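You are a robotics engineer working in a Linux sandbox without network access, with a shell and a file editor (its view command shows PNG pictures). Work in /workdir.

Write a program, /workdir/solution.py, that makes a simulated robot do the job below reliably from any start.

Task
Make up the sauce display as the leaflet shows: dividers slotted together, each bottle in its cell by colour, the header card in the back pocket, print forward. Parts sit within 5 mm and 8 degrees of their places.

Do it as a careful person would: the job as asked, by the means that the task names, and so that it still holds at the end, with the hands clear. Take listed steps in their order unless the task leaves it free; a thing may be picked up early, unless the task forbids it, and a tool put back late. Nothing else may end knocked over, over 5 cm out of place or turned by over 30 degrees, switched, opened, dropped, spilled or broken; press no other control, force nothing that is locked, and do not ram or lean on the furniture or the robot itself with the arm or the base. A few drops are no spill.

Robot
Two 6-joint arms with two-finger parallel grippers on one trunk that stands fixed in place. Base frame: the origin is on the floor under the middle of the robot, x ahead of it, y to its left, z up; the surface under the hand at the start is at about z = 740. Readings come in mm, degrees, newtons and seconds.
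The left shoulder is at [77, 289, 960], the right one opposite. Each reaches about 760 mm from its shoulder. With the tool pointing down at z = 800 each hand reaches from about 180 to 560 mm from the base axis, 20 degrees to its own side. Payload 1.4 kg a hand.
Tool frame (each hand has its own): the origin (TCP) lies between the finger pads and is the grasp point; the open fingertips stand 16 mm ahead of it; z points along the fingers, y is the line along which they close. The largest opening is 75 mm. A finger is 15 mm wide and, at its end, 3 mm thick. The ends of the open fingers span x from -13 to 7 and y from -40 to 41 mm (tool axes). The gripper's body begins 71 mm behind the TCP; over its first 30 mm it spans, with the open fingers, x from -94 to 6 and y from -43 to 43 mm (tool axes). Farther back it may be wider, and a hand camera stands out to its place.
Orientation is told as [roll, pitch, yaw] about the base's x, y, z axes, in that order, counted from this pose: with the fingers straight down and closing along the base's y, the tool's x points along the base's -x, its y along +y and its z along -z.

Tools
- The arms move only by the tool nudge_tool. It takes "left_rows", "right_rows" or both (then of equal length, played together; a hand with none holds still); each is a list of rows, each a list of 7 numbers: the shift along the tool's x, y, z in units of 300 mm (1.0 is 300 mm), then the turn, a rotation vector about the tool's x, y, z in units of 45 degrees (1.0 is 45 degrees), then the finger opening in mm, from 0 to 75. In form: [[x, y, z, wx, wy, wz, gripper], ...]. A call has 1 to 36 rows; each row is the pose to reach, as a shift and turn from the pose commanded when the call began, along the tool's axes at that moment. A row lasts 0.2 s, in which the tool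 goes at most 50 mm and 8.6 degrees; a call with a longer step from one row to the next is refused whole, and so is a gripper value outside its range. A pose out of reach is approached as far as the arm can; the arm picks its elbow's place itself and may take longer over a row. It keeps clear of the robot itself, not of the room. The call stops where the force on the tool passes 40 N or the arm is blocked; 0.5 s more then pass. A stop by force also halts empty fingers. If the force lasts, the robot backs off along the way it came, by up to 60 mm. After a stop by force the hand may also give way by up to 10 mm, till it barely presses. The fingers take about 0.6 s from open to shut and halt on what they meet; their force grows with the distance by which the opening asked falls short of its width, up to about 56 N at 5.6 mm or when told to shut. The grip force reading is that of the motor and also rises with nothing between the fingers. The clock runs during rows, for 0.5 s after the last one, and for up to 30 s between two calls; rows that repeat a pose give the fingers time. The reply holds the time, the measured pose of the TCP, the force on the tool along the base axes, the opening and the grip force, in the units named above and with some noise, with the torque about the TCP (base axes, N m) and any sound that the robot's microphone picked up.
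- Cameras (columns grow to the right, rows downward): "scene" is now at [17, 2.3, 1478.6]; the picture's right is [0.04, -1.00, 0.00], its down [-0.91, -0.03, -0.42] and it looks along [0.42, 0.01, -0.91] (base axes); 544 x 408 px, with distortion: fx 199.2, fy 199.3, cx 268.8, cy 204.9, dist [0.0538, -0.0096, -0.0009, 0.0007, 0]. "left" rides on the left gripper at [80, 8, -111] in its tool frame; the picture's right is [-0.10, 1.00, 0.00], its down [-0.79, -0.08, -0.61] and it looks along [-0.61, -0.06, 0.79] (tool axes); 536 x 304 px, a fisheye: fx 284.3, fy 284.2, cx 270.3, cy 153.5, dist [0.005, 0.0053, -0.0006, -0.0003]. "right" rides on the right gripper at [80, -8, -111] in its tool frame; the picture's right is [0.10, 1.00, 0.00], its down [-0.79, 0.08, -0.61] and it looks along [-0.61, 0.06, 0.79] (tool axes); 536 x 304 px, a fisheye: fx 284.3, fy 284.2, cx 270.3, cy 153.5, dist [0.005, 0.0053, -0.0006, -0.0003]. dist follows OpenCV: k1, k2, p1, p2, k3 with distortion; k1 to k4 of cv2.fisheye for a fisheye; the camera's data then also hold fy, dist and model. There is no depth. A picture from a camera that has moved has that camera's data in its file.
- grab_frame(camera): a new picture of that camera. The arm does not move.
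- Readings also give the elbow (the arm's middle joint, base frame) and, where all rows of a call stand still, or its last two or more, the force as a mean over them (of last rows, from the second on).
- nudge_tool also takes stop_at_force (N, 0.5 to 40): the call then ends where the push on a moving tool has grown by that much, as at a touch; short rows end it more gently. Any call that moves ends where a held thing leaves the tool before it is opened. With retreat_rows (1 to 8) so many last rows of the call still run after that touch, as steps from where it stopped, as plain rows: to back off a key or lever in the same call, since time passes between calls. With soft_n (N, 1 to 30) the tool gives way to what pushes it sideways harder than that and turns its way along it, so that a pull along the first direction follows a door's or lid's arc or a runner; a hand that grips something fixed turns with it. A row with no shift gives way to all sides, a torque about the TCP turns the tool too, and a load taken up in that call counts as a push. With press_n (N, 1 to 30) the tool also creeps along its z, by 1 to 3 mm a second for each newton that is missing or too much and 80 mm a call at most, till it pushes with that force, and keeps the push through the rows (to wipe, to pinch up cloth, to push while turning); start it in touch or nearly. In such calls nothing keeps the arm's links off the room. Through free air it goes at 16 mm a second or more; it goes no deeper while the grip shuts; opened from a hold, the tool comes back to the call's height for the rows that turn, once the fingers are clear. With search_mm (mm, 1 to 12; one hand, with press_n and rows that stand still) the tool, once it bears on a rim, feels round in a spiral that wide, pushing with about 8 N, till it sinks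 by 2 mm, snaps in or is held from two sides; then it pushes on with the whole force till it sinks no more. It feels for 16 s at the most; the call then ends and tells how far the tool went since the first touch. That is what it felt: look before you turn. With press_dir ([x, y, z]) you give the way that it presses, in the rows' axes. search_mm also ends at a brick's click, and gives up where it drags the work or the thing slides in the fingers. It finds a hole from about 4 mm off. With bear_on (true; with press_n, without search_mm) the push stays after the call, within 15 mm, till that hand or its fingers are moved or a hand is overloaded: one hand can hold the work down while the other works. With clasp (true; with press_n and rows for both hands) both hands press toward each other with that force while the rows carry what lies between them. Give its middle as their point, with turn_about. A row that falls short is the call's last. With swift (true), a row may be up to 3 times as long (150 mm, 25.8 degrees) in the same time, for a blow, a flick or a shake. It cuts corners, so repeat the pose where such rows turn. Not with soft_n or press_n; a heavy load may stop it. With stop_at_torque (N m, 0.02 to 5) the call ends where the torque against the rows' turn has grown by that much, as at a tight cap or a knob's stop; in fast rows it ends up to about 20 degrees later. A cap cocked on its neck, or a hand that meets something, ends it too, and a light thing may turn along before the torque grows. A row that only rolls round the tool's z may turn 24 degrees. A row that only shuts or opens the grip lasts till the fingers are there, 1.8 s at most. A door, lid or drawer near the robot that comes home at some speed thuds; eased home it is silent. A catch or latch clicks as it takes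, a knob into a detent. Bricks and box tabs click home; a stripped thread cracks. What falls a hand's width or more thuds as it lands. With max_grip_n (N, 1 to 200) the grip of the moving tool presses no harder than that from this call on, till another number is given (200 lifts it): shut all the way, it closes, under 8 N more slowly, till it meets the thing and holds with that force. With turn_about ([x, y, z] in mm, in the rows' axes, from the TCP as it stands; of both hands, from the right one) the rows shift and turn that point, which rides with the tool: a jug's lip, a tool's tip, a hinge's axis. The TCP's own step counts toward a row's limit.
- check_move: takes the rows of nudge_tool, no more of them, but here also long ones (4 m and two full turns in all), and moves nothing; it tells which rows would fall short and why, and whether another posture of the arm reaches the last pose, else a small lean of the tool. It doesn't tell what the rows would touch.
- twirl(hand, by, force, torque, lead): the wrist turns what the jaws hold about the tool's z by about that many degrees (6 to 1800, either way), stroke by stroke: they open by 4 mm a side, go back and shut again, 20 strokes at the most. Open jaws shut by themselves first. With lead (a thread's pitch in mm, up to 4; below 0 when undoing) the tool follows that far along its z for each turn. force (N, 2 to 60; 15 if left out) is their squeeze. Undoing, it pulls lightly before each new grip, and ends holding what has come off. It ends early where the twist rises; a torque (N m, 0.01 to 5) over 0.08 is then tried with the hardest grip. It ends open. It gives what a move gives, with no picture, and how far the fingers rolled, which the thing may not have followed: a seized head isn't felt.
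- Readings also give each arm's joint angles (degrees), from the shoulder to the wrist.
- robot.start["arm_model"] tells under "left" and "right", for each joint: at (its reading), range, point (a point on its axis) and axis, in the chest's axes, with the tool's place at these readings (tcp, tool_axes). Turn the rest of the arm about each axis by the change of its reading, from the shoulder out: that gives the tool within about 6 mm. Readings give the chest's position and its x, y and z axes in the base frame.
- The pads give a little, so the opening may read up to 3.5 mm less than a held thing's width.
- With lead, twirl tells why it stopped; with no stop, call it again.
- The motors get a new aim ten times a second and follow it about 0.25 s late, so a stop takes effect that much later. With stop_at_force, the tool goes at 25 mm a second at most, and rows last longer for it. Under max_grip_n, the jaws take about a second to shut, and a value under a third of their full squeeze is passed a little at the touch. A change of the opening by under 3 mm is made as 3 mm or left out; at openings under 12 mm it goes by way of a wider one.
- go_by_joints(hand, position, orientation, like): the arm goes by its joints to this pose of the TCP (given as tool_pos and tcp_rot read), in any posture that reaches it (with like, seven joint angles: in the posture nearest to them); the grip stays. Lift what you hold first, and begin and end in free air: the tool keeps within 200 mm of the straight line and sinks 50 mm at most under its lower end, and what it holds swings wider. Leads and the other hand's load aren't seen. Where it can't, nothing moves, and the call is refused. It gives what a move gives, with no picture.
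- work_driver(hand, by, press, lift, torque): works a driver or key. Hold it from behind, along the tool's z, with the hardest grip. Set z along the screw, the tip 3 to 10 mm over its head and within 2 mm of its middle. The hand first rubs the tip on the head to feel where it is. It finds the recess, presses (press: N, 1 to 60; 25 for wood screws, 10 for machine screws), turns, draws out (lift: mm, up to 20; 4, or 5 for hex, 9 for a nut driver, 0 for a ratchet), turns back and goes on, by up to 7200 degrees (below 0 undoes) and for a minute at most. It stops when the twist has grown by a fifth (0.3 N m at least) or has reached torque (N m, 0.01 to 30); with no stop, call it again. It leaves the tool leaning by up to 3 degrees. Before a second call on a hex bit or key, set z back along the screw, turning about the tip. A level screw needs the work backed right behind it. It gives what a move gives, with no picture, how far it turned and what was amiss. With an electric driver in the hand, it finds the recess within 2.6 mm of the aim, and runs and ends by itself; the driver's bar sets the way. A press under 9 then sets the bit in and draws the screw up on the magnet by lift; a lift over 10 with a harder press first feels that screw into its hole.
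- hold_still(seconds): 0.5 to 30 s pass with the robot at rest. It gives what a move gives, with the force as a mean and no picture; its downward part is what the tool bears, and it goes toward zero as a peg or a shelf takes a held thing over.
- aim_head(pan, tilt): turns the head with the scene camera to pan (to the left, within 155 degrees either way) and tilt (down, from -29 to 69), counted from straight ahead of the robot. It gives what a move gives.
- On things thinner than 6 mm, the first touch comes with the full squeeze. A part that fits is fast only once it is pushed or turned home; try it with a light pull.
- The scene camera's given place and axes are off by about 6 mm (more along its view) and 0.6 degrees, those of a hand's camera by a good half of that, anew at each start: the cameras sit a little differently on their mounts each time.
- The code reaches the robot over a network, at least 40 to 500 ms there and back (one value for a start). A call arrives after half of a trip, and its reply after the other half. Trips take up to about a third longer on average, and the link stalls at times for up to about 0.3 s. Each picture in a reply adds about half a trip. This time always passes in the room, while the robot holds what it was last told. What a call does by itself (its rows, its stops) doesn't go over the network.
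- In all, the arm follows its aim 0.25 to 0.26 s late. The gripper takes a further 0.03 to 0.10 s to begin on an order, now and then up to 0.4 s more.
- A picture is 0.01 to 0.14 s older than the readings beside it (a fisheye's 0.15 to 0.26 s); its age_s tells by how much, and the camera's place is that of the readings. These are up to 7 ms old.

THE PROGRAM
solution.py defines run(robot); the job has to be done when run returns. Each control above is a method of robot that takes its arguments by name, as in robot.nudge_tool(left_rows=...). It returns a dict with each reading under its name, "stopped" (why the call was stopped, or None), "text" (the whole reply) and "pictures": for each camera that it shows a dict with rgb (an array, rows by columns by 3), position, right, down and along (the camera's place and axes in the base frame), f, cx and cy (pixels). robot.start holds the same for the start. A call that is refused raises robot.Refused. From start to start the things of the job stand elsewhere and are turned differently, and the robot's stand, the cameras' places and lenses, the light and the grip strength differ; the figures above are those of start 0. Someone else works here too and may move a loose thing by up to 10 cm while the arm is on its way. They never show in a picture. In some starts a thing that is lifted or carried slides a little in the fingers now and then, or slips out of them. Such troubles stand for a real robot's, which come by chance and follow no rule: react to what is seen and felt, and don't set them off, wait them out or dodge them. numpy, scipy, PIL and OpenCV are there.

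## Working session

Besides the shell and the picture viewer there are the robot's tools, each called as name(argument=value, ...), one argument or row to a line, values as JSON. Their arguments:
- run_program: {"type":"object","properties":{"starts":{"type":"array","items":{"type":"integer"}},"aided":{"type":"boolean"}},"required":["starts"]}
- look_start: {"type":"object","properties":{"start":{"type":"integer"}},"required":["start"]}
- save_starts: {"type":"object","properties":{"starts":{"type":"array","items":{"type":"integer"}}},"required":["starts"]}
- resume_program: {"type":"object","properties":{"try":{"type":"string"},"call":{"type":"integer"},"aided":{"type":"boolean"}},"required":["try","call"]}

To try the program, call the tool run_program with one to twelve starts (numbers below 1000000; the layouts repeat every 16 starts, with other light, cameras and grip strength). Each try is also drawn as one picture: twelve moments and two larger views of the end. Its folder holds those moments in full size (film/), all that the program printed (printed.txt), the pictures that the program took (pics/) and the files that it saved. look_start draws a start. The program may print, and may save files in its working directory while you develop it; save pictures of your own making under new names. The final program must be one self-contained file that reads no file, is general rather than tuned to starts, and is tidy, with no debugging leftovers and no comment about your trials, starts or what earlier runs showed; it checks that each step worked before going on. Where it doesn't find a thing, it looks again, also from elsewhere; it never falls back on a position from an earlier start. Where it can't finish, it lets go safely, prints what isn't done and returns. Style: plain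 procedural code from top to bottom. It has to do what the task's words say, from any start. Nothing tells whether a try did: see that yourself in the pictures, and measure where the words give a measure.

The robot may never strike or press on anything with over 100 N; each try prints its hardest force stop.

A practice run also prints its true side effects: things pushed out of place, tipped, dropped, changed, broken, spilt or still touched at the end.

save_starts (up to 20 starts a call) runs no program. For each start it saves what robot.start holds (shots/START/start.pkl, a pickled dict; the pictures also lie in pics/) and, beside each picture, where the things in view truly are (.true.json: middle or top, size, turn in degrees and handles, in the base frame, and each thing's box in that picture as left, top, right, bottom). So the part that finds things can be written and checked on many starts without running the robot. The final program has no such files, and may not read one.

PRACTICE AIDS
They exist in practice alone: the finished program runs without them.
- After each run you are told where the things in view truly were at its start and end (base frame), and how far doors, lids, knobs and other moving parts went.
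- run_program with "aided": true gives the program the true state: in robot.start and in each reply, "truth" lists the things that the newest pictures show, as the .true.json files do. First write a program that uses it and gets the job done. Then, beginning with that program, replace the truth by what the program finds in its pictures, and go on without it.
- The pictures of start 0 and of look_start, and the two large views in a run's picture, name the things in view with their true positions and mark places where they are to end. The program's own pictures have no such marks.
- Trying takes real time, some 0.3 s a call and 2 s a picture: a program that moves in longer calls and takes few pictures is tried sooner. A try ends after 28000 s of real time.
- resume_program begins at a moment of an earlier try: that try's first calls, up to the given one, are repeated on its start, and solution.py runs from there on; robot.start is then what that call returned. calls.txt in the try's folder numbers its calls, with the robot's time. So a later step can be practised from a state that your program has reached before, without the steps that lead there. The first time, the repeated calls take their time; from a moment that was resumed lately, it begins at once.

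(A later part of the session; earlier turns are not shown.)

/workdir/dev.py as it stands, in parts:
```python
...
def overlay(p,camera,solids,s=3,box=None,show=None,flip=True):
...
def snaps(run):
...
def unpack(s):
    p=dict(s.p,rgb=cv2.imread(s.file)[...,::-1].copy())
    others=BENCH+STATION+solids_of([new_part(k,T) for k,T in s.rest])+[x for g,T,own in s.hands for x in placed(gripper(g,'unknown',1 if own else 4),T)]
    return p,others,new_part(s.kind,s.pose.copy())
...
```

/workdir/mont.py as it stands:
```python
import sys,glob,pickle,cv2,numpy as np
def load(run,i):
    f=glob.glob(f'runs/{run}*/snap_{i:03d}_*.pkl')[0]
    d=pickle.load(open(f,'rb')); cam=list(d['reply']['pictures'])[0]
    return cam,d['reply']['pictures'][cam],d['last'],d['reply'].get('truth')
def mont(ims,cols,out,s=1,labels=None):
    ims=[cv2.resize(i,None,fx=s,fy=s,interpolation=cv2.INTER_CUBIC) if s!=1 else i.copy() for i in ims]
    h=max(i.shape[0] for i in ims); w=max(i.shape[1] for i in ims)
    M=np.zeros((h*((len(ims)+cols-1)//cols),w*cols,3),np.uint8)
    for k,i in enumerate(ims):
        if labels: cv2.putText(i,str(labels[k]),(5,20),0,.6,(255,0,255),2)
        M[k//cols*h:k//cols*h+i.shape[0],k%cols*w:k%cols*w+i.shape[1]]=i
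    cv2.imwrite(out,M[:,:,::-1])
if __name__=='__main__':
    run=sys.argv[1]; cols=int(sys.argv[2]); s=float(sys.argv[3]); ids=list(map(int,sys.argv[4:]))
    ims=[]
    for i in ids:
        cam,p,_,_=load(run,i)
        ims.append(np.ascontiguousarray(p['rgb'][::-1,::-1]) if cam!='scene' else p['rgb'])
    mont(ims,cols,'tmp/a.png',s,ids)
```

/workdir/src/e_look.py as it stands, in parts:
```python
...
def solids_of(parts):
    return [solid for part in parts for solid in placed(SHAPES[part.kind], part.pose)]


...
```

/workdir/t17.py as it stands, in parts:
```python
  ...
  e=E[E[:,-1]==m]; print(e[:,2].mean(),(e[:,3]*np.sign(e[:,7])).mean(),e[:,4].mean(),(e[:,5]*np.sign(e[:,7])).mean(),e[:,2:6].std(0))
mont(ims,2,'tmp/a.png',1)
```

```bash
cd /workdir; cat src/g_job.py
```

```text
# ---------------------------------------------------------------- getting to know the station

def head_pictures(job):
    """The head camera's picture as it stands, then with the head turned this way and that."""
    yield grab(job, "scene")
    for pan, tilt in ((0, 55), (25, 50), (-25, 50)):
        take_readings(job, job.robot.aim_head(pan=pan, tilt=tilt))
        yield grab(job, "scene")


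def find_station(job):
    for picture in head_pictures(job):
        job.base = search_station(job, picture)
        camera = place_scene_camera(job, picture)
        if camera is not None:
            tray = given_camera(picture) @ inv(camera)
            job.base = inv(shift(*tray[:2, 3], BENCH_Z) @ turn("z", np.degrees(np.arctan2(tray[1, 0], tray[0, 0]))))
            return
    raise Trouble("the tray is not to be seen")


def free_arms(job):
    return [arm for arm in job.arms.values() if not arm.load]


def survey(job):
    """Parks the arms and finds the bottles that are still to go in."""
    for arm in job.arms.values():
        travel(job, arm, parked(arm))
    job.parts = [part for part in job.parts if part.done or not is_bottle(part)]
    left = {colour: 2 * LEAFLET_ROW.count(colour) - sum(part.kind == colour for part in job.parts) for colour in LEAFLET_ROW}
    best = []
    for picture in head_pictures(job):
        camera = place_scene_camera(job, picture)
        if camera is not None:
            best = max(best, find_bottles(job, picture, camera, left), key=len)
            if len(best) == sum(left.values()):
                break
    job.parts += best


def viewpoint(arm, target, azimuth, distance, height, aside, tilt):
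    """The tool pose whose camera has the target beside the fingers, seen along the azimuth."""
    side = SIDE[arm.hand]
    tool = pointing(-side * (azimuth - aside), tilt)
    eye = apply(shift(*target[:2]) @ turn("z", -side * azimuth), (-distance, 0, height))
    return shift(*(eye - (tool @ arm.mount)[:3, 3])) @ tool


def calibrate(job, arm):
    """Shows the hand's camera its fingers and the station, from several sides."""
    cover, sure = spread([2.2, 2.2, 4.2, 0.3, 0.3, 0.3], arm.mount), 0
    for opening, stance in ((75, (25, 240, 340, 0, 25)), (30, (50, 260, 290, 30, 35)), (55, (70, 250, 260, 0, 45)),
                            (75, (20, 230, 270, 25, 15)), (40, (35, 300, 220, 0, 60))):
        pose = viewpoint(arm, (0, 40 * SIDE[arm.hand]), *stance)
        if strain(job, arm, [pose], 75, obstacles(job, arm)) < 2:
            arm.opening = opening
            travel(job, arm, joints_at(job, arm, pose))
            picture = grab(job, arm.hand)
            cover = fit_mount(arm, picture, cover)
            sure += place_hand(job, arm, picture).sure
    travel(job, arm, parked(arm))
    if sure < 2 or cover[1, 1] > 1.5:
        raise Trouble(f"the {arm.hand} hand's camera does not make out its fingers and the tray")


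# ---------------------------------------------------------------- choosing how to take a part

# For each kind of part: its width in the fingers, their opening before and after, the turns that leave it
# the same, how far to lift it, the height over its seat at which it enters, its course on the way in (height,
# shift to the back, swing), and the holds on it, each with a measure of how little it is liked.
# A divider passes the tray's rim swung a little aside, which makes it shorter than the tray.
BOARD = dict(width=3.0, opening=30, let_go=18, turns=(0, 180), skews=(0,), lift=32)
HANDLING = {
    "long divider": SimpleNamespace(**BOARD, entry=RIM - FLOOR, course=((12, 0, 0), (42, -18, 10)), holds=[
        (shift(0, PITCH * k, 59) @ pointing(90, tilt), (k + 2) / 3 + abs(tilt - 25) / 100)
        for k, least in ((-2, 15), (-1, 25)) for tilt in range(least, 46, 5)]),
    "short divider": SimpleNamespace(**BOARD, entry=DIVIDER_H, course=((26, 0, 0), (43, 0, -13)), holds=[
        (shift(0, -30, 59) @ pointing(90, tilt), abs(tilt - 28) / 100) for tilt in range(10, 53, 6)]),
    "header card": SimpleNamespace(width=3.0, opening=50, let_go=24, turns=(0,), skews=(0, 6, 12, 18), lift=62,
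                                   entry=POCKET_RIM - FLOOR, course=((38, 0, 0), (46, 2, 0), (53, 2, 0), (58, -2.5, 0)), holds=[
        (shift(0, -s * 80, CARD_H - 14) @ pointing(90 * s, tilt), tilt / 300) for s in (-1, 1) for tilt in (45, 55, 65, 72, 77, 81, 85, 89)])}
HANDLING.update(dict.fromkeys(LEAFLET_ROW, SimpleNamespace(
    width=24.7, opening=62, let_go=40, turns=range(-90, 91, 15), skews=(0,), lift=25, entry=DIVIDER_H, course=((0, 0, 0),), holds=[
        (shift(z=105) @ pointing(0, tilt), abs(tilt - 25) / 100) for tilt in (15, 25, 32, 39, 46, 53)])))
STAND_OFF, HOVER = 60, 24


def over(arm, kind, seat, rise):
    """Where a part should be on its way in, at a height over its seat."""
    rises, backs, swings = zip(*HANDLING[kind].course)
    return displaced(seat, np.r_[np.interp(rise, rises, backs), 0, rise, 0, 0, np.interp(rise, rises, swings) * SIDE[arm.hand]])


def grasp_pose(part, hold, angle, skew):
    """The tool at its hold on the part, which is turned by an angle that leaves it the same.
    A skew swings the fingers round to reach farther; the part turns straight once it is free."""
    grasp = part.pose @ turn("z", angle) @ hold
    return displaced(grasp, np.r_[0, 0, 0, 0, 0, -skew * np.sign(grasp[1, 2])])


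def best_seat(job, arm, kind, seat, grip, around):
    """The least strain of setting a part in, and its seat turned to suit."""
    way = HANDLING[kind]
    seats = [seat @ turn("z", angle) for angle in way.turns]
    return min(((strain(job, arm, [over(arm, kind, turned, rise) @ inv(grip) for rise in (0, 20, way.entry + HOVER)], way.let_go, around), turned)
                for turned in seats), key=lambda option: option[0])


def choose(job, parts, seat):
    """The part, arm and hold that get one of these like parts to the seat with the least strain."""
    way, plans = HANDLING[parts[0].kind], [SimpleNamespace(cost=np.inf)]
    for arm, (hold, dislike) in product(free_arms(job), way.holds):
        placing, turned = best_seat(job, arm, parts[0].kind, seat, inv(hold), obstacles(job, arm))
        for part in parts if placing < np.inf else []:
            around = obstacles(job, arm, part)
            crossing = 2 * (part.pose[1, 3] * seat[1, 3] < -100) + (part.pose[1, 3] * SIDE[arm.hand] < -50) + (seat[1, 3] * SIDE[arm.hand] < -10) / 4
            for angle, skew in product(way.turns, way.skews):
                grasp = grasp_pose(part, hold, angle, skew)
                taking = strain(job, arm, [grasp, shift(z=way.lift) @ grasp, grasp @ shift(z=-STAND_OFF)], way.opening, around)
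                plans.append(SimpleNamespace(cost=placing + taking + dislike + crossing + skew / 20, arm=arm, part=part,
                                             hold=hold, angle=angle, skew=skew, seat=turned))
    return min(plans, key=lambda plan: plan.cost)


def clearing_plan(job, parts, seat, cost):
    """The plan that sets aside the bottle which is most in the way, or None if that gains little."""
    gains = [(choose(SimpleNamespace(**{**vars(job), "parts": all_but(job, other)}), parts, seat).cost, other)
             for other in all_but(job, *parts) if is_bottle(other) and not other.done]
    for rest, other in sorted(gains, key=lambda gain: gain[0]):
        if rest < cost - 1:
            spots = np.array([(x, y * np.sign(other.pose[1, 3])) for x in range(-160, 41, 20) for y in range(200, 421, 20)])
            room = cdist(spots, edge_points(STATION + solids_of(job.parts))[:, :2]).min(1)
            plan = choose(job, [other], shift(*spots[room.argmax()]))
            if plan.cost < np.inf:
                return plan
    return None


def watch(job, helper, plan):
    """Brings the free hand to where its camera sees the seat, clear of the working arm."""
    around, kind = obstacles(job, helper), plan.part.kind
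    work = [grasp_pose(plan.part, plan.hold, plan.angle, plan.skew), plan.seat @ plan.hold, over(plan.arm, kind, plan.seat, HANDLING[kind].entry + HOVER) @ plan.hold]
    spots = [shift(z=rise) @ pose for pose in (plan.part.pose, shift(*(plan.seat - plan.part.pose)[:3, 3] / 2) @ plan.part.pose, plan.seat) for rise in (0, 60, 120)]
    around.balls = np.vstack([arm_balls(job, plan.arm, joints_at(job, plan.arm, pose), 75) for pose in work]
                             + [part_balls(kind, pose) for pose in spots]) + (0, 0, 0, 22)
    options = []
    for azimuth, distance, aside in product((20, 35, 50, 65, 80), (210, 250, 300, 360), (-35, 35)):
        pose = viewpoint(helper, plan.seat[:3, 3], azimuth, distance, 90 + 0.6 * distance, aside, 30)
        options.append((strain(job, helper, [pose], 75, around) + abs(azimuth - 60) / 60 + distance / 200, pose))
    cost, pose = min(options, key=lambda option: option[0])
    if cost < np.inf:
        helper.opening = 75
        travel(job, helper, joints_at(job, helper, pose))


# ---------------------------------------------------------------- taking a part and setting it in

def find_part(job, arm, part):
    """Looks closely at a part that waits on the bench or in its stand."""
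    sigmas = [12, 12, 0.7, 0.3, 0.3, 0.01] if is_bottle(part) else [0.7, 4, 0.7, 0.3, 0.7, 0.3]
    for looking in (arm, job.arms[OTHER[arm.hand]]):
        if fit_part(job, look(job, looking), part, spread(sigmas, part.pose)) is not None:
            return
    raise Trouble("the part is not where it was")


def take(job, plan):
    arm, part, way = plan.arm, plan.part, HANDLING[plan.part.kind]
    arm.opening = way.opening
    travel(job, arm, joints_at(job, arm, grasp_pose(part, plan.hold, plan.angle, plan.skew) @ shift(z=-STAND_OFF)))
    for back in (34, 14, 6, 0):
        if back > 10:
            find_part(job, arm, part)
        ease(job, arm, grasp_pose(part, plan.hold, plan.angle, plan.skew) @ shift(z=-back))
    set_fingers(job, arm, 0, max_grip_n=30)
    if abs(arm.gap - way.width) > 5 + plan.skew:
        raise Trouble("the fingers missed the part")
    tool, arm.origin = tool_pose(job, arm), part.pose
    off = difference(np.eye(4), inv(tool) @ part.pose @ turn("z", plan.angle) @ plan.hold)
    arm.load, arm.grip, part.settled = part, displaced(np.eye(4), off * (1, 0, 1, 0, 1, 0)) @ inv(plan.hold), False
    rise_by(job, arm, way.lift)


def sight_load(job, arm):
    """Measures with both hands' cameras how the part sits in the fingers."""
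    part, views = arm.load, [look(job, arm), look(job, job.arms[OTHER[arm.hand]])]
    tool = tool_pose(job, arm)
    carry = lever(pivot_of(part) - tool[:3, 3])
    for slide in (1.5, 8):
        cover, seen = carry @ (spread([slide, 0.7, slide, 0.5, slide, 0.5], tool) + tool_doubt(job, arm)) @ carry.T, False
        for view in views:
            after = fit_part(job, view, part, cover)
            cover, seen = cover if after is None else after, seen or after is not None
        if seen:
            arm.grip = inv(tool) @ part.pose
            return


def show_load(job, arm, seat):
    """Holds the part in front of the tray, where the other hand's camera sees it past its shut fingers."""
    around = obstacles(job, arm)
    poses = [shift(x, y * SIDE[arm.hand] - seat[1, 3], z) @ seat @ inv(arm.grip) for x, y, z in product((-112, -135), (20, 60, 100), (30, 50))]
    cost, pose = min(((strain(job, arm, [pose], arm.gap, around), pose) for pose in poses), key=lambda option: option[0])
    if cost < np.inf:
        travel(job, arm, joints_at(job, arm, pose))
        sight_load(job, arm)


def tool_over(arm, seat, rise):
    return over(arm, arm.load.kind, seat, rise) @ inv(arm.grip)


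def lower(job, arm, seat):
    """Lowers the part in small steps until it is down or bears on something; True if it is in its seat.
    Each step steers it back to its course, until the tray guides it."""
    part, entry = arm.load, HANDLING[arm.load.kind].entry
    looks, goal = [entry + 2 * HOVER, entry + 14], tool_pose(job, arm)
    for _ in range(40):
        if looks and part.pose[2, 3] - seat[2, 3] < looks[0]:
            sight_load(job, arm)
            looks.pop(0)
        rise, start = part.pose[2, 3] - seat[2, 3], tool_pose(job, arm)
        if rise < 0.8 or arm.reading[2, 3] - arm.aim[2, 3] > 8:
            break
        aside = norm((over(arm, part.kind, seat, rise) - part.pose)[:2, 3])
        drop = 2 if entry + 1 < rise < entry + 9 and aside > 1.2 else 5.5 if rise > 36 or rise < 9 else 9
        if rise < RIM - FLOOR - 2:
            start = shift(z=start[2, 3] - goal[2, 3]) @ goal
        goal = tool_over(arm, seat, rise - drop)
        ease(job, arm, goal, start, pace=8)
    return part.pose[2, 3] - seat[2, 3] < 2.5


def set_in(job, arm, seat):
    part, hover = arm.load, HANDLING[arm.load.kind].entry + HOVER
    for _ in range(5):
        if not free_arms(job) and not is_bottle(part):
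            show_load(job, arm, seat)
        travel(job, arm, joints_at(job, arm, tool_over(arm, seat, hover)))
        if lower(job, arm, seat):
            return
        rise_by(job, arm, seat[2, 3] + hover - part.pose[2, 3])
    raise Trouble("the part does not go in")


def let_go(job, arm):
    part, arm.load = arm.load, None
    set_fingers(job, arm, HANDLING[part.kind].let_go)
    rise_by(job, arm, 40)


def check_seated(job, part, seat):
    cover, seen = spread([2, 2, 1, 1.5, 1.5, 1], part.pose), False
    for arm in job.arms.values():
        after = fit_part(job, look(job, arm), part, cover)
        cover, seen = cover if after is None else after, seen or after is not None
    off = difference(seat @ shift(z=HEIGHTS[part.kind] / 2), part.pose @ shift(z=HEIGHTS[part.kind] / 2))
    if not seen or norm(off[:3]) > 4.5 or norm(off[3:5]) > 7:
        raise Trouble("the part does not stand in its place")
    part.settled = True


def carry_out(job, plan):
    """The long divider can't stand alone, so its hand stays until a short one crosses it."""
    helper = job.arms[OTHER[plan.arm.hand]]
    if not helper.load:
        watch(job, helper, plan)
    take(job, plan)
    set_in(job, plan.arm, plan.seat)
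    if plan.part.kind == "long divider":
        job.lead = SIDE[plan.arm.hand]
    else:
        let_go(job, plan.arm)
    if helper.load and plan.part.kind == "short divider":
        let_go(job, helper)
    check_seated(job, plan.part, plan.seat)


def put(job, kind, seat):
    """Sets a part of this kind in its seat, after setting aside bottles that are in the way."""
    for _ in range(3):
        if len(free_arms(job)) == 2:
            survey(job)
        parts = [part for part in job.parts if part.kind == kind and not part.done]
        if not parts:
            raise Trouble("no such part is to be seen")
        plan = choose(job, parts, seat)
        clearing = plan.cost > 3.2 and clearing_plan(job, parts, seat, plan.cost)
        if not clearing:
            break
        carry_out(job, clearing)
    if clearing or plan.cost == np.inf:
        raise Trouble("the part is not within reach")
    carry_out(job, plan)
    plan.part.done = True


# ---------------------------------------------------------------- the job

def leaflet_steps():
    """What goes where, in the leaflet's order."""
    steps = [("long divider", 0, 0)] + [("short divider", 0, SLOTS[i]) for i in (0, 3, 1, 2)]
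    steps += [(LEAFLET_ROW[i], x, (2 - i) * PITCH) for x in (PITCH / 2, -PITCH / 2) for i in (2, 1, 3, 0, 4)]
    return steps + [("header card", POCKET_X, 0)]


def seat_of(job, kind, x, y):
    """The place of a part in the tray. Slots and cells go with the dividers, which have some play."""
    if kind == "short divider":
        return shift(x, y * job.lead + job.parts[0].pose[1, 3], FLOOR) @ turn("z", 90)
    if kind in LEAFLET_ROW:
        ways = np.vstack([np.eye(3)[:2], -np.eye(3)[:2]])
        walls = STATION + solids_of([part for part in job.parts if part.done and not is_bottle(part)])
        x, y, _ = (x, y, 0) + cast(walls, np.array([x, y, RIM - 2]), ways)[0] @ ways / 2
    return shift(x, y, FLOOR)


def set_up(robot):
    parts = [new_part("long divider", LONG_STAND), new_part("header card", CARD_STAND)] + [new_part("short divider", pose) for pose in SHORT_STANDS]
    job = SimpleNamespace(robot=robot, base=np.eye(4), arms={hand: new_arm(hand) for hand in SIDE}, parts=parts)
    take_readings(job, robot.start)
    for arm in job.arms.values():
        arm.aim = arm.reading
        follow(job, arm, [arm.joints, joints_for(arm.hand, shift(z=max(0, 1010 - arm.reading[2, 3])) @ arm.reading), parked(arm)])
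    find_station(job)
    survey(job)
    for arm in job.arms.values():
        calibrate(job, arm)
    return job


def recover(job):
    for arm in job.arms.values():
        if arm.load and arm.gap < HANDLING[arm.load.kind].width - 2:
            arm.load.pose, arm.load = arm.origin, None
        if arm.load and not arm.load.done:
            raise Trouble("still holding")
        if not arm.load:
            set_fingers(job, arm, max(arm.opening, arm.gap + 15, 30) if arm.gap < 55 else arm.opening)
            rise_by(job, arm, 30)


def run(robot):
    job = set_up(robot)
    for kind, x, y in leaflet_steps()[sum(part.done for part in job.parts):]:
        for _ in range(3):
            try:
                put(job, kind, seat_of(job, kind, x, y))
                break
            except Trouble as trouble:
                print(f"{kind}: {trouble}")
                recover(job)
        else:
            break
    for arm in free_arms(job):
        travel(job, arm, parked(arm))
```

```bash
cd /workdir; cat src/z_dev.py build.py tr.sh dev.py t19.py
```

```text
# ================= development only =================
import pickle as _pk, time as _tm, os as _os, sys as _sys, traceback as _tb
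np.set_printoptions(precision=1, suppress=True, linewidth=200)
_D = SimpleNamespace(log=[], n=0, truth=[], org=None, out=None, job=None, k=0, t0=_tm.time())
def _say(*a):
    print(f"[{_D.n}]", *a, file=_D.out, flush=True)
class _Bot:
    def __init__(s, robot):
        s.r = robot; s.start = robot.start; s.Refused = robot.Refused; s.note(robot.start)
    def note(s, r):
        if r.get("truth"): _D.truth = r["truth"]
        for t in _D.truth:
            if t["name"] == "display tray" and _D.org is None: _D.tray = t
    def __getattr__(s, name):
        def call(**k):
            _D.n += 1
            r = getattr(s.r, name)(**k); s.note(r)
            _D.log.append((_D.n, name, k, {a: ({c: {d: e for d, e in p.items() if d != "rgb"} for c, p in b.items()} if a == "pictures" else b) for a, b in r.items()}))
            if name == "nudge_tool":
                h = "left" if "left_rows" in k else "right"
                extra = r["text"][:300] if r["stopped"] or "out of reach" in r["text"] else ""
                snd = [v for a, v in r.items() if "sound" in a or "hear" in a]
                _D.last = (h, r, extra, snd)
            return r
        return call
def _true(part):
    best = None
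    for t in _D.truth:
        if t["name"].startswith(part.kind) and _D.org is not None:
            d = pivot_of(part) - (np.array(t["centre"]) - _D.org)
            if best is None or norm(d) < norm(best[0]): best = (d, t["tilt"], t["yaw"])
    return "" if best is None else f"est-true {best[0]} tilt {best[1]} yaw {best[2]}"
def _wrap(name, after=None, before=None):
    f = globals()[name]
    def g(*a, **k):
        if before: before(*a, **k)
        r = f(*a, **k)
        if after: after(r, *a, **k)
        return r
    globals()[name] = g
def _fit(r, *a, **k): _D.fit = r
def _play(r, job, arm, aims, **k):
    h, rep, extra, snd = _D.last
    _say(f"   {h[0].upper()} n{len(aims)} at {tool_pose(job, arm)[:3, 3]} lag {difference(arm.reading, arm.aim)} F{np.array(rep[h + '_wrist_force'])} gap {arm.gap} t{rep['clock']}", extra, *snd,
         *([f"foot {arm.load.pose[:3, 3]}"] if arm.load else []))
def _put(job, *a, **k):
    _D.job = job; _D.k += 1
    state = dict(vars(job)); state.pop("robot")
    _pk.dump((state, _D.org, _D.n, _D.k), open(f"ck_{_D.k:02d}.pkl", "wb"))
    _say(f"===== ck {_D.k} {a[0]} real {_tm.time() - _D.t0:.0f}s")
def _station(r, job):
    for t in _D.truth:
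        if t["name"] == "long divider": _D.org = np.array([t["centre"][0] + 130, t["centre"][1], 740.])
    _say("station", inv(job.base)[:3, 3], _D.org)
def _keep(job, view, part, *a, **k):
    _D.snaps.append((_D.n, {c: d for c, d in view.picture.items() if c != "rgb"}, int(view.picture["rgb"].sum()), view.camera, part.kind, part.pose.copy(),
                     [(p.kind, p.pose.copy()) for p in all_but(job, part)], [(h.gap, tool_pose(job, h), h is view.arm) for h in job.arms.values()], a, _D.truth))
_D.snaps = []; _D.np = 0
_wrap("fit_part", before=_keep)
_wrap("fit", _fit); _wrap("play", _play); _wrap("put", before=_put); _wrap("find_station", _station)
_wrap("place_hand", lambda r, job, arm, p: _say(f"  look {arm.hand} n{_D.fit.count} sh{_D.fit.share:.2f} step {_D.fit.step}"))
_wrap("fit_part", lambda r, job, view, part, *a, **k: _say(f"  part {part.kind} by {view.arm.hand if view.arm else 'scene'} {'NO' if r is None else ''} n{_D.fit.count} sh{_D.fit.share:.2f} step {_D.fit.step} foot {part.pose[:3, 3]} up {np.degrees(part.pose[:2, 2])}", _true(part)))
_wrap("survey", lambda r, job: _say("survey", *[f"{p.kind[0]}{p.pose[:2, 3].round()}" for p in job.parts if is_bottle(p) and not p.done]))
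_wrap("carry_out", before=lambda job, p: _say(f"plan {p.part.kind} {p.arm.hand} cost {p.cost:.2f} hold {p.hold[:3, 3]} tilt {np.degrees(np.arccos(-p.hold[2, 2])):.0f} angle {p.angle} skew {p.skew} part {p.part.pose[:3, 3]} seat {p.seat[:3, 3]}"))
_wrap("calibrate", lambda r, job, arm: _say("mount", difference(new_arm(arm.hand).mount, arm.mount)))
for _n in ("watch", "take", "set_in", "lower", "let_go", "check_seated"):
    _wrap(_n, before=lambda *a, _n=_n, **k: _say("--", _n))
def _photos(job):
    for c in ("scene", "left", "right"): grab(job, c)
    _say("TRUTH", [(t["name"][:7], (np.array(t["centre"]) - _D.org).tolist(), t["tilt"], t["yaw"]) for t in _D.truth if "bottle" in t["name"] or t["name"] in SHAPES])
_wrap("recover", before=_photos)
_init = Trouble.__init__
def _trouble(s, *a):
    _init(s, *a); _say("TROUBLE", *a, getattr(_D, "last", ("", "", ""))[2])
Trouble.__init__ = _trouble
_run, _set_up = run, set_up
def run(robot):
    global set_up
    _D.out = open("trace.txt", "w")
    bot = _Bot(robot)
    if _RESUME:
        state, _D.org, _D.n, _D.k = _pk.loads(_RESUME); _D.k -= 1
        set_up = lambda robot: SimpleNamespace(robot=robot, **state)
    try:
        _run(bot)
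    except Exception:
        _say(_tb.format_exc()); print(_tb.format_exc()[-150:])
    finally:
        _pk.dump((_D.snaps, _D.org), open("snaps.pkl", "wb"))
        _say(f"end real {_tm.time() - _D.t0:.0f}s")
        _pk.dump((_D.log, {a: b for a, b in robot.start.items() if a != "pictures"}), open("log.pkl", "wb"))
# python3 build.py [final | dev [RUN CK]]
import sys,glob,pickle
src=''.join(open(f).read() for f in sorted(glob.glob('/workdir/src/[a-y]_*.py'))).rstrip()+'\n'
if sys.argv[1]=='dev':
    blob=b''
    if len(sys.argv)>2:
        d=glob.glob(f'/workdir/runs/{sys.argv[2]}*')[0]; blob=open(f'{d}/ck_{int(sys.argv[3]):02d}.pkl','rb').read(); print('resume',d,'call',pickle.loads(blob)[2])
    src+=f'\n_RESUME = {blob!r}\n'+open('/workdir/src/z_dev.py').read()
open('/workdir/solution.py','w').write(src); compile(src,'solution.py','exec')
#!/bin/bash
# tr.sh RUN CK [END] : compact trace
d=$(ls -d runs/$1* | head -1); e=${3:-$(($2+1))}
sed -n "/===== ck $2 /,/===== ck $e /p" $d/trace.txt | grep -v '  look \|survey' | sed -E 's/ +/ /g; s/\[ /[/g; s/ t[0-9.]+ / /; s/ F\[[^]]*\]//; s/ at \[[^]]*\](.*foot)/\1/' | cut -c1-170
import os; os.environ.setdefault('OMP_NUM_THREADS','1'); os.environ.setdefault('OPENBLAS_NUM_THREADS','1')
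import glob,pickle,time,sys
for f in sorted(glob.glob('/workdir/src/[a-y]_*.py')): exec(compile(open(f).read(),f,'exec'))
from mont import mont,load
np.set_printoptions(precision=2,suppress=True,linewidth=170)
def overlay(p,camera,solids,s=3,box=None,show=None,flip=True):
    im=cv2.resize(p['rgb'],None,fx=s,fy=s,interpolation=cv2.INTER_CUBIC)
    sh=solids if show is None else show
    if sh:
        X=np.vstack([x['points'] for x in sh]); T=np.vstack([x['tangents'] for x in sh])
        i,_,lk=match_edges(p,camera,solids,X,T,2,sh[0]['glossy']); off,hh=best_offsets(lk,2)
        for (u,v),o,h in zip((project(p,camera,X[i])+.5)*s-.5,off,hh): cv2.circle(im,(int(round(u)),int(round(v))),1,(255,255,255) if h>.6 and abs(o)<1 else (255,0,255) if h>.6 else (0,255,255),-1)
    if box is not None: im=im[int(max(0,box[1])*s):int(box[3]*s),int(max(0,box[0])*s):int(box[2]*s)]
    return np.ascontiguousarray(im[::-1,::-1] if p['model']=='fisheye' and flip else im)
def true_parts(tr,org):
    out=[]
    for t in tr:
        if t['name'] in('display tray','leaflet') or not('bottle' in t['name'] or t['name'] in SHAPES): continue
        n=t['name']; k=n.split()[0] if 'bottle' in n else n
        c=np.array(t['centre'])-org; c[2]=t['foot_top_z'][0]-740
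        if n=='header card': c[2]=6
        out.append((k,shift(*c)@turn('z',90 if n=='short divider' else 0)))
    return out
def mkjob():
    P=lambda k,T:SimpleNamespace(kind=k,pose=T,settled=True,done=False)
    return SimpleNamespace(base=np.eye(4),arms={h:new_arm(h) for h in SIDE},parts=[P('long divider',LONG_STAND),P('header card',CARD_STAND)]+[P('short divider',T) for T in SHORT_STANDS])
def truth_of(s):
    import json
    T={}
    for f in glob.glob(f'/workdir/shots/{s%16}/pics/*.true.json'):
        for t in json.load(open(f))['things']: T[t['name'],tuple(t['centre'])]=t
    T=list(T.values()); x,y,_=[t for t in T if t['name']=='long divider'][0]['centre']
    return T,np.array([x+130,y,740.])
def snaps(run):
    d=glob.glob(f'/workdir/runs/{run}*')[0]; S,org=pickle.load(open(d+'/snaps.pkl','rb'))
    try: idx=pickle.load(open(d+'/idx.pkl','rb'))
    except Exception:
        idx={int(cv2.imread(f).sum()):f for f in glob.glob(d+'/pics/*.png')}; pickle.dump(idx,open(d+'/idx.pkl','wb'))
    out=[]
    for n,p,key,cam,kind,pose,rest,hands,a,truth in S:
        out.append(SimpleNamespace(n=n,p=p,file=idx[key],cam=cam,kind=kind,pose=pose,rest=rest,hands=hands,args=a,truth=truth,org=org,run=run))
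    return out
def unpack(s):
    p=dict(s.p,rgb=cv2.imread(s.file)[...,::-1].copy())
    others=BENCH+STATION+solids_of([new_part(k,T) for k,T in s.rest])+[x for g,T,own in s.hands for x in placed(gripper(g,'unknown',1 if own else 4),T)]
    return p,others,new_part(s.kind,s.pose.copy())
def crop(s,part=None,size=360,half=None):
    p,others,pt=unpack(s); pt=part or pt; body=solids_of([pt]); u=project(p,s.cam,edge_points(body)); u=u[u[:,0]>-500]
    c=(u.min(0)+u.max(0))/2; h=half or max(u.max(0)-u.min(0))/2+12; k=size/(2*h)
    im=overlay(p,s.cam,others+body,k,show=body,flip=False)
    im=cv2.getRectSubPix(im,(size,size),tuple(map(float,c*k))); im=np.ascontiguousarray(im[::-1,::-1])
    cv2.putText(im,f'{s.run}:{s.n}',(3,14),0,.5,(255,255,255),1); return im
# offline planning check with true positions and a perfect robot
from dev import *
import dev
def fake_play(job,arm,aims,**o):
    prev=arm.aim
    for a in aims:
        d=difference(prev,a); assert norm(d[:3])<50 and norm(d[3:])<8.6,d; prev=a
        assert joint_room(joints_for(arm.hand,a)).min()>0,joints_for(arm.hand,a)
    job.rows+=len(aims)+2.5; arm.aim=arm.reading=aims[-1]; arm.joints=joints_for(arm.hand,arm.aim); arm.gap=arm.opening if arm.opening else job.w; carry_load(job,arm)
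dev.play=fake_play; dev.find_part=lambda *a:0; dev.sight_load=lambda *a:0
def fsurvey(job):
    for a in job.arms.values(): travel(job,a,parked(a))
def fcheck(job,part,seat): pass
_co=carry_out
def fco(job,p):
    kind=p.part.kind; job.w=HANDLING[kind].width
    job.out.append(f"{'*' if p.seat[2,3]<1 else ''}{kind[0]}{p.arm.hand[0].upper()}{np.degrees(np.arccos(-p.hold[2,2])):.0f}{'s%d'%p.skew if p.skew else ''}{'y%d'%p.hold[1,3] if kind[0]=='l' else ''}:{p.cost:.1f}"); _co(job,p)
def fwatch(job,h,p):
    q=h.joints; _w(job,h,p)
    if norm(q-h.joints)<1: job.out[-1]+='NOWATCH'
_w=watch; dev.watch=fwatch
def frise(job,arm,h): fake_play(job,arm,[shift(z=h*k/8)@arm.aim for k in range(1,9)])
_let=let_go
def flet(job,arm): arm.load.pose[2,3]=FLOOR*(abs(arm.load.pose[1,3])<130); _let(job,arm)
dev.survey=fsurvey; dev.check_seated=fcheck; dev.carry_out=fco; dev.rise_by=frise; dev.let_go=flet
def one(s):
    T,org=truth_of(s); job=mkjob(); job.base=shift(*-org); job.rows=0; out=[f'L{s} {org[:2]}']; t=time.time()
    job.parts+=[new_part(k,x) for k,x in true_parts(T,org) if k in LEAFLET_ROW]
    for a in job.arms.values(): a.joints=parked(a); a.aim=a.reading=link_frames(a.hand,a.joints)[-1]; a.gap=75
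    0 and out.append('cal '+''.join(str(int(strain(job,a,[viewpoint(a,(0,40*SIDE[a.hand]),*st)],75,obstacles(job,a))<2)) for a in job.arms.values() for st in ((25,240,340,0,25),(50,260,290,30,35),(70,250,260,0,45),(20,230,270,25,15),(35,300,220,0,60))))
    for kind,x,y in leaflet_steps():
        try:
            job.w=HANDLING[kind].width; job.out=out; put(job,kind,seat_of(job,kind,x,y))
        except (Trouble,AssertionError) as e:
            import traceback; out.append(f'!!{kind} {e!r} {[f.name for f in traceback.extract_tb(e.__traceback__)][3:]}'); break
    return ' '.join(out)+f' [{time.time()-t:.0f}s, {job.rows*.2:.0f}s]'
from multiprocessing import Pool
print('\n'.join(Pool(2).map(one,list(map(int,sys.argv[1:])) or range(16),1)))
```

```bash
cd /workdir; ./tr.sh 012_start18 16 | head -120; cat runs/012_start18/printed.txt; ls runs/012_start18
```

```text
[728] ===== ck 16 header card real 1302s
[729] L n22 at [-312.6 479.9 274.4] lag [-0.1 -0.4 4.6 0.3 -0.2 0.1] gap 75.0 
[730] R n29 at [-310.9 -575.4 277.9] lag [-2. 0. 1.2 0.2 -0.1 -0.2] gap 40.0 
[731] plan header card right cost 1.78 hold [0. -80. 171.] tilt 85 angle 0 skew 6 part [125. 0. 6.] seat [51.2 0. 9.5]
[731] -- watch
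[732] L n25 at [-83.9 43.5 166.5] lag [0.4 -0.2 -2.9 0.2 0.3 -0.5] gap 75.0 
[732] -- take
[733] R n30 at [119.7 -140.2 187.6] lag [-0.9 0.8 -5.4 -0.1 0.4 0.6] gap 50.2 
[734] part header card by right NO n7 sh0.29 step [-0.1 0.2 -0. -0. -0.1 -0. ] foot [125. 0. 6.] up [0. 0.] est-true [0. 0. 0.5] tilt 0 yaw -90.0
[735] part header card by left n15 sh1.00 step [0. 0.2 0. 0. -0. 0. ] foot [125. 0.2 6. ] up [-0. -0.] est-true [0. 0.2 0.5] tilt 0 yaw -90.0
[736] R n4 at [120. -114.7 178.4] lag [0.5 2.1 -3.8 -0. 0.2 -0. ] gap 50.2 
[737] part header card by right NO n6 sh0.00 step [-0. 0. -0. -0. -0. -0.] foot [125. 0.2 6. ] up [-0. -0.] est-true [0. 0.2 0.5] tilt 0 yaw -90.0
[738] part header card by left n15 sh1.00 step [-0. -0. -0. 0. -0. -0.] foot [125.1 0.2 6. ] up [-0. -0.] est-true [0. 0.2 0.5] tilt 0 yaw -90.0
[739] R n4 at [123.2 -92.8 178.8] lag [0.8 1.1 -4.3 0.1 -0.1 -0.3] gap 50.2 
[740] R n3 at [124.8 -86.4 177.9] lag [0.4 1.7 -4.8 -0.4 0.3 0.1] gap 50.2 
[741] R n3 at [124.7 -78.9 175.9] lag [0.7 0.8 -3.7 -0.3 0.4 0.2] gap 50.2 
[742] R n2 at [120.5 -78.2 177.5] lag [4.9 0.1 -5.2 -0.6 1.4 -2. ] gap 3.1 
[743] R n9 lag [0.9 -1. 16.9 0.5 -0.6 -0.4] gap 2.9 foot [125.9 -0. 55.3]
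[743] -- set_in
[744] R n6 lag [-4.1 -0.6 1.4 0. 0.8 0.6] gap 2.2 foot [55.9 0.3 91.9]
[744] -- lower
[746] part header card by right NO n0 sh0.00 step [0. 0. 0. 0. 0. 0.] foot [55.9 0.3 91.9] up [-0.8 0.1] est-true [-0.3 5.4 5.4] tilt 3 yaw -91.0
[746] part header card by left NO n8 sh0.12 step [0.1 0.1 0.1 0. -0. -0. ] foot [55.9 0.3 91.9] up [-0.8 0.1] est-true [-0.3 5.4 5.4] tilt 3 yaw -91.0
[746] part header card by right NO n0 sh0.00 step [0. 0. 0. 0. 0. 0.] foot [55.9 0.3 91.9] up [-0.8 0.1] est-true [-0.3 5.4 5.4] tilt 3 yaw -91.0
[746] part header card by left NO n9 sh0.67 step [-0.1 -3.8 -4.9 -2.7 0. -0. ] foot [55.9 0.3 91.9] up [-0.8 0.1] est-true [-0.3 5.4 5.4] tilt 3 yaw -91.0
[747] R n3 lag [-3.3 0.2 3.6 0.3 0.3 0.6] gap 2.2 foot [46.6 -1.6 83.9]
[748] R n3 lag [-2.1 -0.2 -0.9 -0. 0.1 0.7] gap 2.2 foot [47.1 1.5 83.4]
[750] part header card by right NO n0 sh0.00 step [0. 0. 0. 0. 0. 0.] foot [47.1 1.5 83.4] up [0.2 -0.3] est-true [-0.6 4.9 5.9] tilt 2 yaw -90.0
[750] part header card by left NO n4 sh0.00 step [-0. 0. 0. 0. 0. 0.] foot [47.1 1.5 83.4] up [0.2 -0.3] est-true [-0.6 4.9 5.9] tilt 2 yaw -90.0
[750] part header card by right NO n0 sh0.00 step [0. 0. 0. 0. 0. 0.] foot [47.1 1.5 83.4] up [0.2 -0.3] est-true [-0.6 4.9 5.9] tilt 2 yaw -90.0
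[750] part header card by left NO n4 sh0.00 step [-0. 0. -0. -0. 0. 0.] foot [47.1 1.5 83.4] up [0.2 -0.3] est-true [-0.6 4.9 5.9] tilt 2 yaw -90.0
[751] R n3 lag [-1.7 0.6 -2.6 -0.2 0.2 0.3] gap 2.2 foot [48.1 -0.1 79.8]
[752] R n3 lag [-1.4 0.5 -4.7 -0.3 0.4 0.1] gap 2.2 foot [48.7 0.4 76.6]
[753] R n3 lag [-1.1 0.7 -3.4 0. 0.3 -0.1] gap 2.2 foot [47.6 -1.2 69.4]
[754] R n3 lag [-0.4 0.4 -4.4 -0.2 0.4 0.1] gap 2.2 foot [52. 0.9 65.2]
[755] R n3 lag [0.6 0.1 -2.4 -0.3 0.2 0.3] gap 2.2 foot [52. 0.7 57.8]
[756] R n3 lag [0.3 0.5 -7.7 -0.1 0.6 0.3] gap 2.2 foot [53.6 -0.9 57.4]
[757] R n3 lag [-0.6 0.7 -12.8 -0.2 0.8 0.2] gap 2.2 foot [53.8 -0.1 57. ]
[758] R n7 lag [-1.1 -0.6 4.3 -0. -0.5 0.2] gap 2.2 foot [53.6 0.8 94. ]
[759] R n3 lag [-1.9 0.8 1.3 -0. -0.3 0.3] gap 2.2 foot [50.2 -0.7 92.2]
[759] -- lower
[761] part header card by right NO n0 sh0.00 step [0. 0. 0. 0. 0. 0.] foot [50.2 -0.7 92.2] up [0.3 -0. ] est-true [0.6 4.2 6.7] tilt 3 yaw -90.0
[761] part header card by left NO n5 sh0.00 step [0. 0. 0. 0. 0. 0.] foot [50.2 -0.7 92.2] up [0.3 -0. ] est-true [0.6 4.2 6.7] tilt 3 yaw -90.0
[761] part header card by right NO n0 sh0.00 step [0. 0. 0. 0. 0. 0.] foot [50.2 -0.7 92.2] up [0.3 -0. ] est-true [0.6 4.2 6.7] tilt 3 yaw -90.0
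[761] part header card by left NO n8 sh0.38 step [-0. -4.2 -3.3 -2.4 0. 0. ] foot [50.2 -0.7 92.2] up [0.3 -0. ] est-true [0.6 4.2 6.7] tilt 3 yaw -90.0
[762] R n3 lag [-1.9 1.1 0.8 -0. -0.3 0.2] gap 2.2 foot [48.7 -0.4 87.2]
[763] R n3 lag [-1. 0.2 -1.5 0. -0.2 0.1] gap 2.2 foot [47.9 0.9 84. ]
[764] R n3 lag [-0.1 -0.7 -2.7 -0. 0.1 0.2] gap 2.2 foot [48.6 0.9 79.7]
[766] part header card by right NO n0 sh0.00 step [0. 0. 0. 0. 0. 0.] foot [48.6 0.9 79.7] up [-0.3 -0. ] est-true [-0.8 4.9 5.2] tilt 3 yaw -90.0
[766] part header card by left NO n3 sh0.00 step [-0. -0. -0. -0. 0. 0.] foot [48.6 0.9 79.7] up [-0.3 -0. ] est-true [-0.8 4.9 5.2] tilt 3 yaw -90.0
[766] part header card by right NO n0 sh0.00 step [0. 0. 0. 0. 0. 0.] foot [48.6 0.9 79.7] up [-0.3 -0. ] est-true [-0.8 4.9 5.2] tilt 3 yaw -90.0
[766] part header card by left NO n2 sh0.00 step [0. 0. -0. 0. -0. -0.] foot [48.6 0.9 79.7] up [-0.3 -0. ] est-true [-0.8 4.9 5.2] tilt 3 yaw -90.0
[767] R n3 lag [0.4 -0.1 -4.4 0. 0.2 0.4] gap 2.2 foot [48.9 -0.6 75.8]
[768] R n3 lag [-0.1 0.2 -2.9 0.1 0.2 0.5] gap 2.2 foot [49. -0.8 68.6]
[769] R n3 lag [0. -0.4 -6.1 -0.3 0.5 -0.1] gap 2.2 foot [52.8 2. 67. ]
[770] R n3 lag [0.9 -0.6 -10.2 -0.7 1. -0.8] gap 2.2 foot [53. 1.6 66.3]
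[771] R n6 lag [0.2 0. 5. 0.2 -0.9 0.1] gap 2.2 foot [50.2 1.1 93.1]
[772] R n3 lag [-0.1 0.3 2.9 -0. -0.3 -0. ] gap 2.2 foot [47.8 -0.2 90.6]
[772] -- lower
[774] part header card by right NO n0 sh0.00 step [0. 0. 0. 0. 0. 0.] foot [47.8 -0.2 90.6] up [0.3 -0. ] est-true [0.3 3.7 5.1] tilt 3 yaw -90.0
[774] part header card by left NO n6 sh0.17 step [-0.2 -0.3 -0.4 -0.2 0. 0. ] foot [47.8 -0.2 90.6] up [0.3 -0. ] est-true [0.3 3.7 5.1] tilt 3 yaw -90.0
[774] part header card by right NO n0 sh0.00 step [0. 0. 0. 0. 0. 0.] foot [47.8 -0.2 90.6] up [0.3 -0. ] est-true [0.3 3.7 5.1] tilt 3 yaw -90.0
[774] part header card by left NO n7 sh0.29 step [-0. -4. -3. -2.2 0. 0. ] foot [47.8 -0.2 90.6] up [0.3 -0. ] est-true [0.3 3.7 5.1] tilt 3 yaw -90.0
[775] R n3 lag [-0. 0.1 -0.4 -0.1 -0.3 -0.1] gap 2.2 foot [48.8 0.5 88.6]
[776] R n3 lag [0.7 1. -2.5 -0.2 -0.2 -0. ] gap 2.2 foot [48.4 -0.6 85.3]
[777] R n3 lag [1.3 1.3 -6.1 -0.4 0.3 -0.1] gap 2.2 foot [49.5 0.3 83.6]
[778] R n3 lag [1.7 1.2 -2.7 -0. 0.1 -0.1] gap 2.2 foot [47.5 -1. 74.2]
[780] part header card by right NO n0 sh0.00 step [0. 0. 0. 0. 0. 0.] foot [47.5 -1. 74.2] up [0.2 0.4] est-true [-0.1 4.6 4.7] tilt 3 yaw -90.0
[780] part header card by left NO n2 sh0.00 step [0. 0. 0. 0. 0. 0.] foot [47.5 -1. 74.2] up [0.2 0.4] est-true [-0.1 4.6 4.7] tilt 3 yaw -90.0
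[780] part header card by right NO n0 sh0.00 step [0. 0. 0. 0. 0. 0.] foot [47.5 -1. 74.2] up [0.2 0.4] est-true [-0.1 4.6 4.7] tilt 3 yaw -90.0
[780] part header card by left NO n2 sh0.00 step [0. 0. 0. 0. 0. 0.] foot [47.5 -1. 74.2] up [0.2 0.4] est-true [-0.1 4.6 4.7] tilt 3 yaw -90.0
[781] R n3 lag [-0.8 0.8 -4.7 -0.2 0.5 -0. ] gap 2.2 foot [52.4 0.8 74.4]
[782] R n3 lag [-0.8 0.8 -1.1 -0.2 0.1 0.1] gap 2.2 foot [47.8 0.1 68.9]
[783] R n3 lag [0.9 0.9 -5. -0.3 0.2 0.1] gap 2.2 foot [51.1 0.2 67.5]
[784] R n3 lag [1.2 0.1 -1.3 -0.2 -0.2 0.1] gap 2.2 foot [51.7 0.5 58.1]
[785] R n3 lag [0.4 -1.1 -6.4 -0.2 -0.2 0. ] gap 2.2 foot [53. 1. 57.6]
[786] R n3 lag [-0.4 -0.8 -11.5 -0.5 0.4 -0.4] gap 2.4 foot [54.2 0.8 57.7]
[787] R n7 lag [-0.1 0.3 6.7 0.1 -0.6 0.3] gap 2.2 foot [53. 0.2 91.5]
[788] R n3 lag [-0.1 0.2 2.4 -0.1 -0.3 -0.2] gap 2.2 foot [47.7 0.2 91.3]
[788] -- lower
[790] part header card by right NO n0 sh0.00 step [0. 0. 0. 0. 0. 0.] foot [47.7 0.2 91.3] up [0.3 -0.1] est-true [0.1 5. 5.8] tilt 3 yaw -90.0
[790] part header card by left NO n6 sh0.00 step [-0. -0.1 -0.1 -0. 0. 0. ] foot [47.7 0.2 91.3] up [0.3 -0.1] est-true [0.1 5. 5.8] tilt 3 yaw -90.0
[790] part header card by right NO n0 sh0.00 step [0. 0. 0. 0. 0. 0.] foot [47.7 0.2 91.3] up [0.3 -0.1] est-true [0.1 5. 5.8] tilt 3 yaw -90.0
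[790] part header card by left NO n10 sh0.60 step [-0.1 -5. -4. -2.7 0. 0. ] foot [47.7 0.2 91.3] up [0.3 -0.1] est-true [0.1 5. 5.8] tilt 3 yaw -90.0
[791] R n3 lag [0.1 0. 0.7 -0.1 -0.4 -0.2] gap 2.2 foot [48.3 0.1 87.5]
[792] R n3 lag [0.7 0.6 -2.6 -0.1 -0.4 0. ] gap 2.2 foot [48.3 -0.7 85.2]
[793] R n3 lag [0.7 0.2 -3.4 -0.2 -0.2 0.2] gap 2.2 foot [49.5 0.7 80.6]
[795] part header card by right NO n0 sh0.00 step [0. 0. 0. 0. 0. 0.] foot [49.5 0.7 80.6] up [-0.2 -0.1] est-true [-0.8 5.5 5.1] tilt 3 yaw -90.0
[795] part header card by left NO n4 sh0.00 step [-0. 0. 0. 0. 0. 0.] foot [49.5 0.7 80.6] up [-0.2 -0.1] est-true [-0.8 5.5 5.1] tilt 3 yaw -90.0
[795] part header card by right NO n0 sh0.00 step [0. 0. 0. 0. 0. 0.] foot [49.5 0.7 80.6] up [-0.2 -0.1] est-true [-0.8 5.5 5.1] tilt 3 yaw -90.0
[795] part header card by left NO n3 sh0.00 step [-0. -0. 0. -0. 0. -0.] foot [49.5 0.7 80.6] up [-0.2 -0.1] est-true [-0.8 5.5 5.1] tilt 3 yaw -90.0
[796] R n3 lag [1.1 0.9 -2.9 -0.2 -0. 0.1] gap 2.2 foot [48.8 -0.6 74.6]
[797] R n3 lag [0. 0.8 -5.1 -0.2 0.3 0.3] gap 2.2 foot [50.9 0.1 71.3]
[798] R n3 lag [-0.6 0.9 -4.1 -0.2 0.6 0.1] gap 2.2 foot [49.9 -0. 68.4]
[799] R n3 lag [1.8 0.6 -8.5 -0.4 1. -0.1] gap 2.2 foot [51.6 0.9 67.6]
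[800] R n6 lag [0. 0.3 4.4 0. -0.5 0.2] gap 2.2 foot [50.3 0.7 94. ]
[801] R n3 lag [-0.3 -0.2 1.9 -0.1 -0.3 -0. ] gap 2.2 foot [48.1 0.6 91.8]
[801] -- lower
[803] part header card by right NO n0 sh0.00 step [0. 0. 0. 0. 0. 0.] foot [48.1 0.6 91.8] up [0.3 -0.1] est-true [-0.4 4.3 5.3] tilt 3 yaw -90.0
[803] part header card by left NO n5 sh0.00 step [-0. 0. 0. 0. 0. 0.] foot [48.1 0.6 91.8] up [0.3 -0.1] est-true [-0.4 4.3 5.3] tilt 3 yaw -90.0
[803] part header card by right NO n0 sh0.00 step [0. 0. 0. 0. 0. 0.] foot [48.1 0.6 91.8] up [0.3 -0.1] est-true [-0.4 4.3 5.3] tilt 3 yaw -90.0
[803] part header card by left NO n8 sh0.75 step [-0.1 -4.7 -5.2 -3. 0. 0. ] foot [48.1 0.6 91.8] up [0.3 -0.1] est-true [-0.4 4.3 5.3] tilt 3 yaw -90.0
[804] R n3 lag [0.2 0. -0.1 -0.2 -0.4 -0.1] gap 2.2 foot [47.8 -0. 88.4]
[805] R n3 lag [0.7 -0.4 -3.1 -0.3 -0.2 -0.1] gap 2.2 foot [48.9 0.8 86. ]
[806] R n3 lag [0.9 0.4 -3.8 -0.4 0.2 -0.1] gap 2.2 foot [49.6 -0.4 81.4]
[808] part header card by right NO n0 sh0.00 step [0. 0. 0. 0. 0. 0.] foot [49.6 -0.4 81.4] up [-0.3 -0.1] est-true [0.1 4.4 4.9] tilt 3 yaw -90.0
[808] part header card by left NO n4 sh0.00 step [-0. -0. 0. 0. 0. 0.] foot [49.6 -0.4 81.4] up [-0.3 -0.1] est-true [0.1 4.4 4.9] tilt 3 yaw -90.0
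[808] part header card by right NO n0 sh0.00 step [0. 0. 0. 0. 0. 0.] foot [49.6 -0.4 81.4] up [-0.3 -0.1] est-true [0.1 4.4 4.9] tilt 3 yaw -90.0
[808] part header card by left NO n4 sh0.25 step [-0. -4.3 -3.1 -2.3 0. -0. ] foot [49.6 -0.4 81.4] up [-0.3 -0.1] est-true [0.1 4.4 4.9] tilt 3 yaw -90.0
[809] R n3 lag [1. 0.9 -2. -0.1 -0. 0. ] gap 2.2 foot [48.1 -1.5 73.6]
[810] R n3 lag [-0.8 0.4 -3.8 -0.2 0.5 0.3] gap 2.2 foot [52.2 0.6 73.5]
[811] R n3 lag [-0.8 0.9 -3.1 -0.1 0.4 0.3] gap 2.2 foot [48.5 -0.6 70.8]
[812] R n3 lag [0.3 0.2 -5.9 -0.2 0.5 0.2] gap 2.2 foot [50. 0.9 68.2]
[813] R n3 lag [2. -0.3 -10.4 -0.4 1. -0.4] gap 2.2 foot [52.1 1.2 67.5]
[814] R n6 lag [0.1 0.8 5.9 0.2 -0.9 0.2] gap 2.2 foot [49.6 0.1 92.3]
[814] TROUBLE the part does not go in 
[817] TRUTH [('long di', [1.0, 0.0, 44.0], 0, -90.0), ('short d', [1.0, 23.0, 44.0], 0, -1.0), ('short d', [1.0, 71.0, 44.0], 0, 0.0), ('short d', [1.0, -23.0, 44.0], 0, 
[818] L n2 at [-84.7 42.3 164.6] lag [1.2 0.4 -1.3 0.2 0.2 -0.3] gap 75.0 
[819] L n6 at [-84.9 44. 196. ] lag [0.1 -1.9 3.6 -0.2 -0.4 -0. ] gap 75.0 
[819] TROUBLE still holding 
header card: the part does not go in
, line 1235, in g
    r = f(*a, **k)
  File "solution.py", line 1175, in recover
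    raise Trouble("still holding")
<run_path>.Trouble: still holding

calls.txt
ck_01.pkl
ck_02.pkl
ck_03.pkl
ck_04.pkl
ck_05.pkl
ck_06.pkl
ck_07.pkl
ck_08.pkl
ck_09.pkl
ck_10.pkl
ck_11.pkl
ck_12.pkl
ck_13.pkl
ck_14.pkl
ck_15.pkl
ck_16.pkl
film
film.png
log.pkl
pics
printed.txt
snaps.pkl
solution.py
trace.txt
```

```bash
cd /workdir; cat > t25.py <<'E'
from dev import *
S=snaps('012_start18'); out=[]
for n in (734,735,746,750):
    for s in [s for s in S if s.n==n][:2]:
        p,others,pt=unpack(s); im=overlay(p,s.cam,others+solids_of([pt]),1.3,show=solids_of([pt])); cv2.putText(im,str(n),(3,14),0,.5,(255,255,255),1); out.append(im)
out=out[:6]
im=np.vstack([np.hstack(out[i:i+2]) for i in range(0,len(out),2)])
cv2.imwrite('tmp/a.png',im[...,::-1])
E
python3 t25.py
```

```text
(no output)
```

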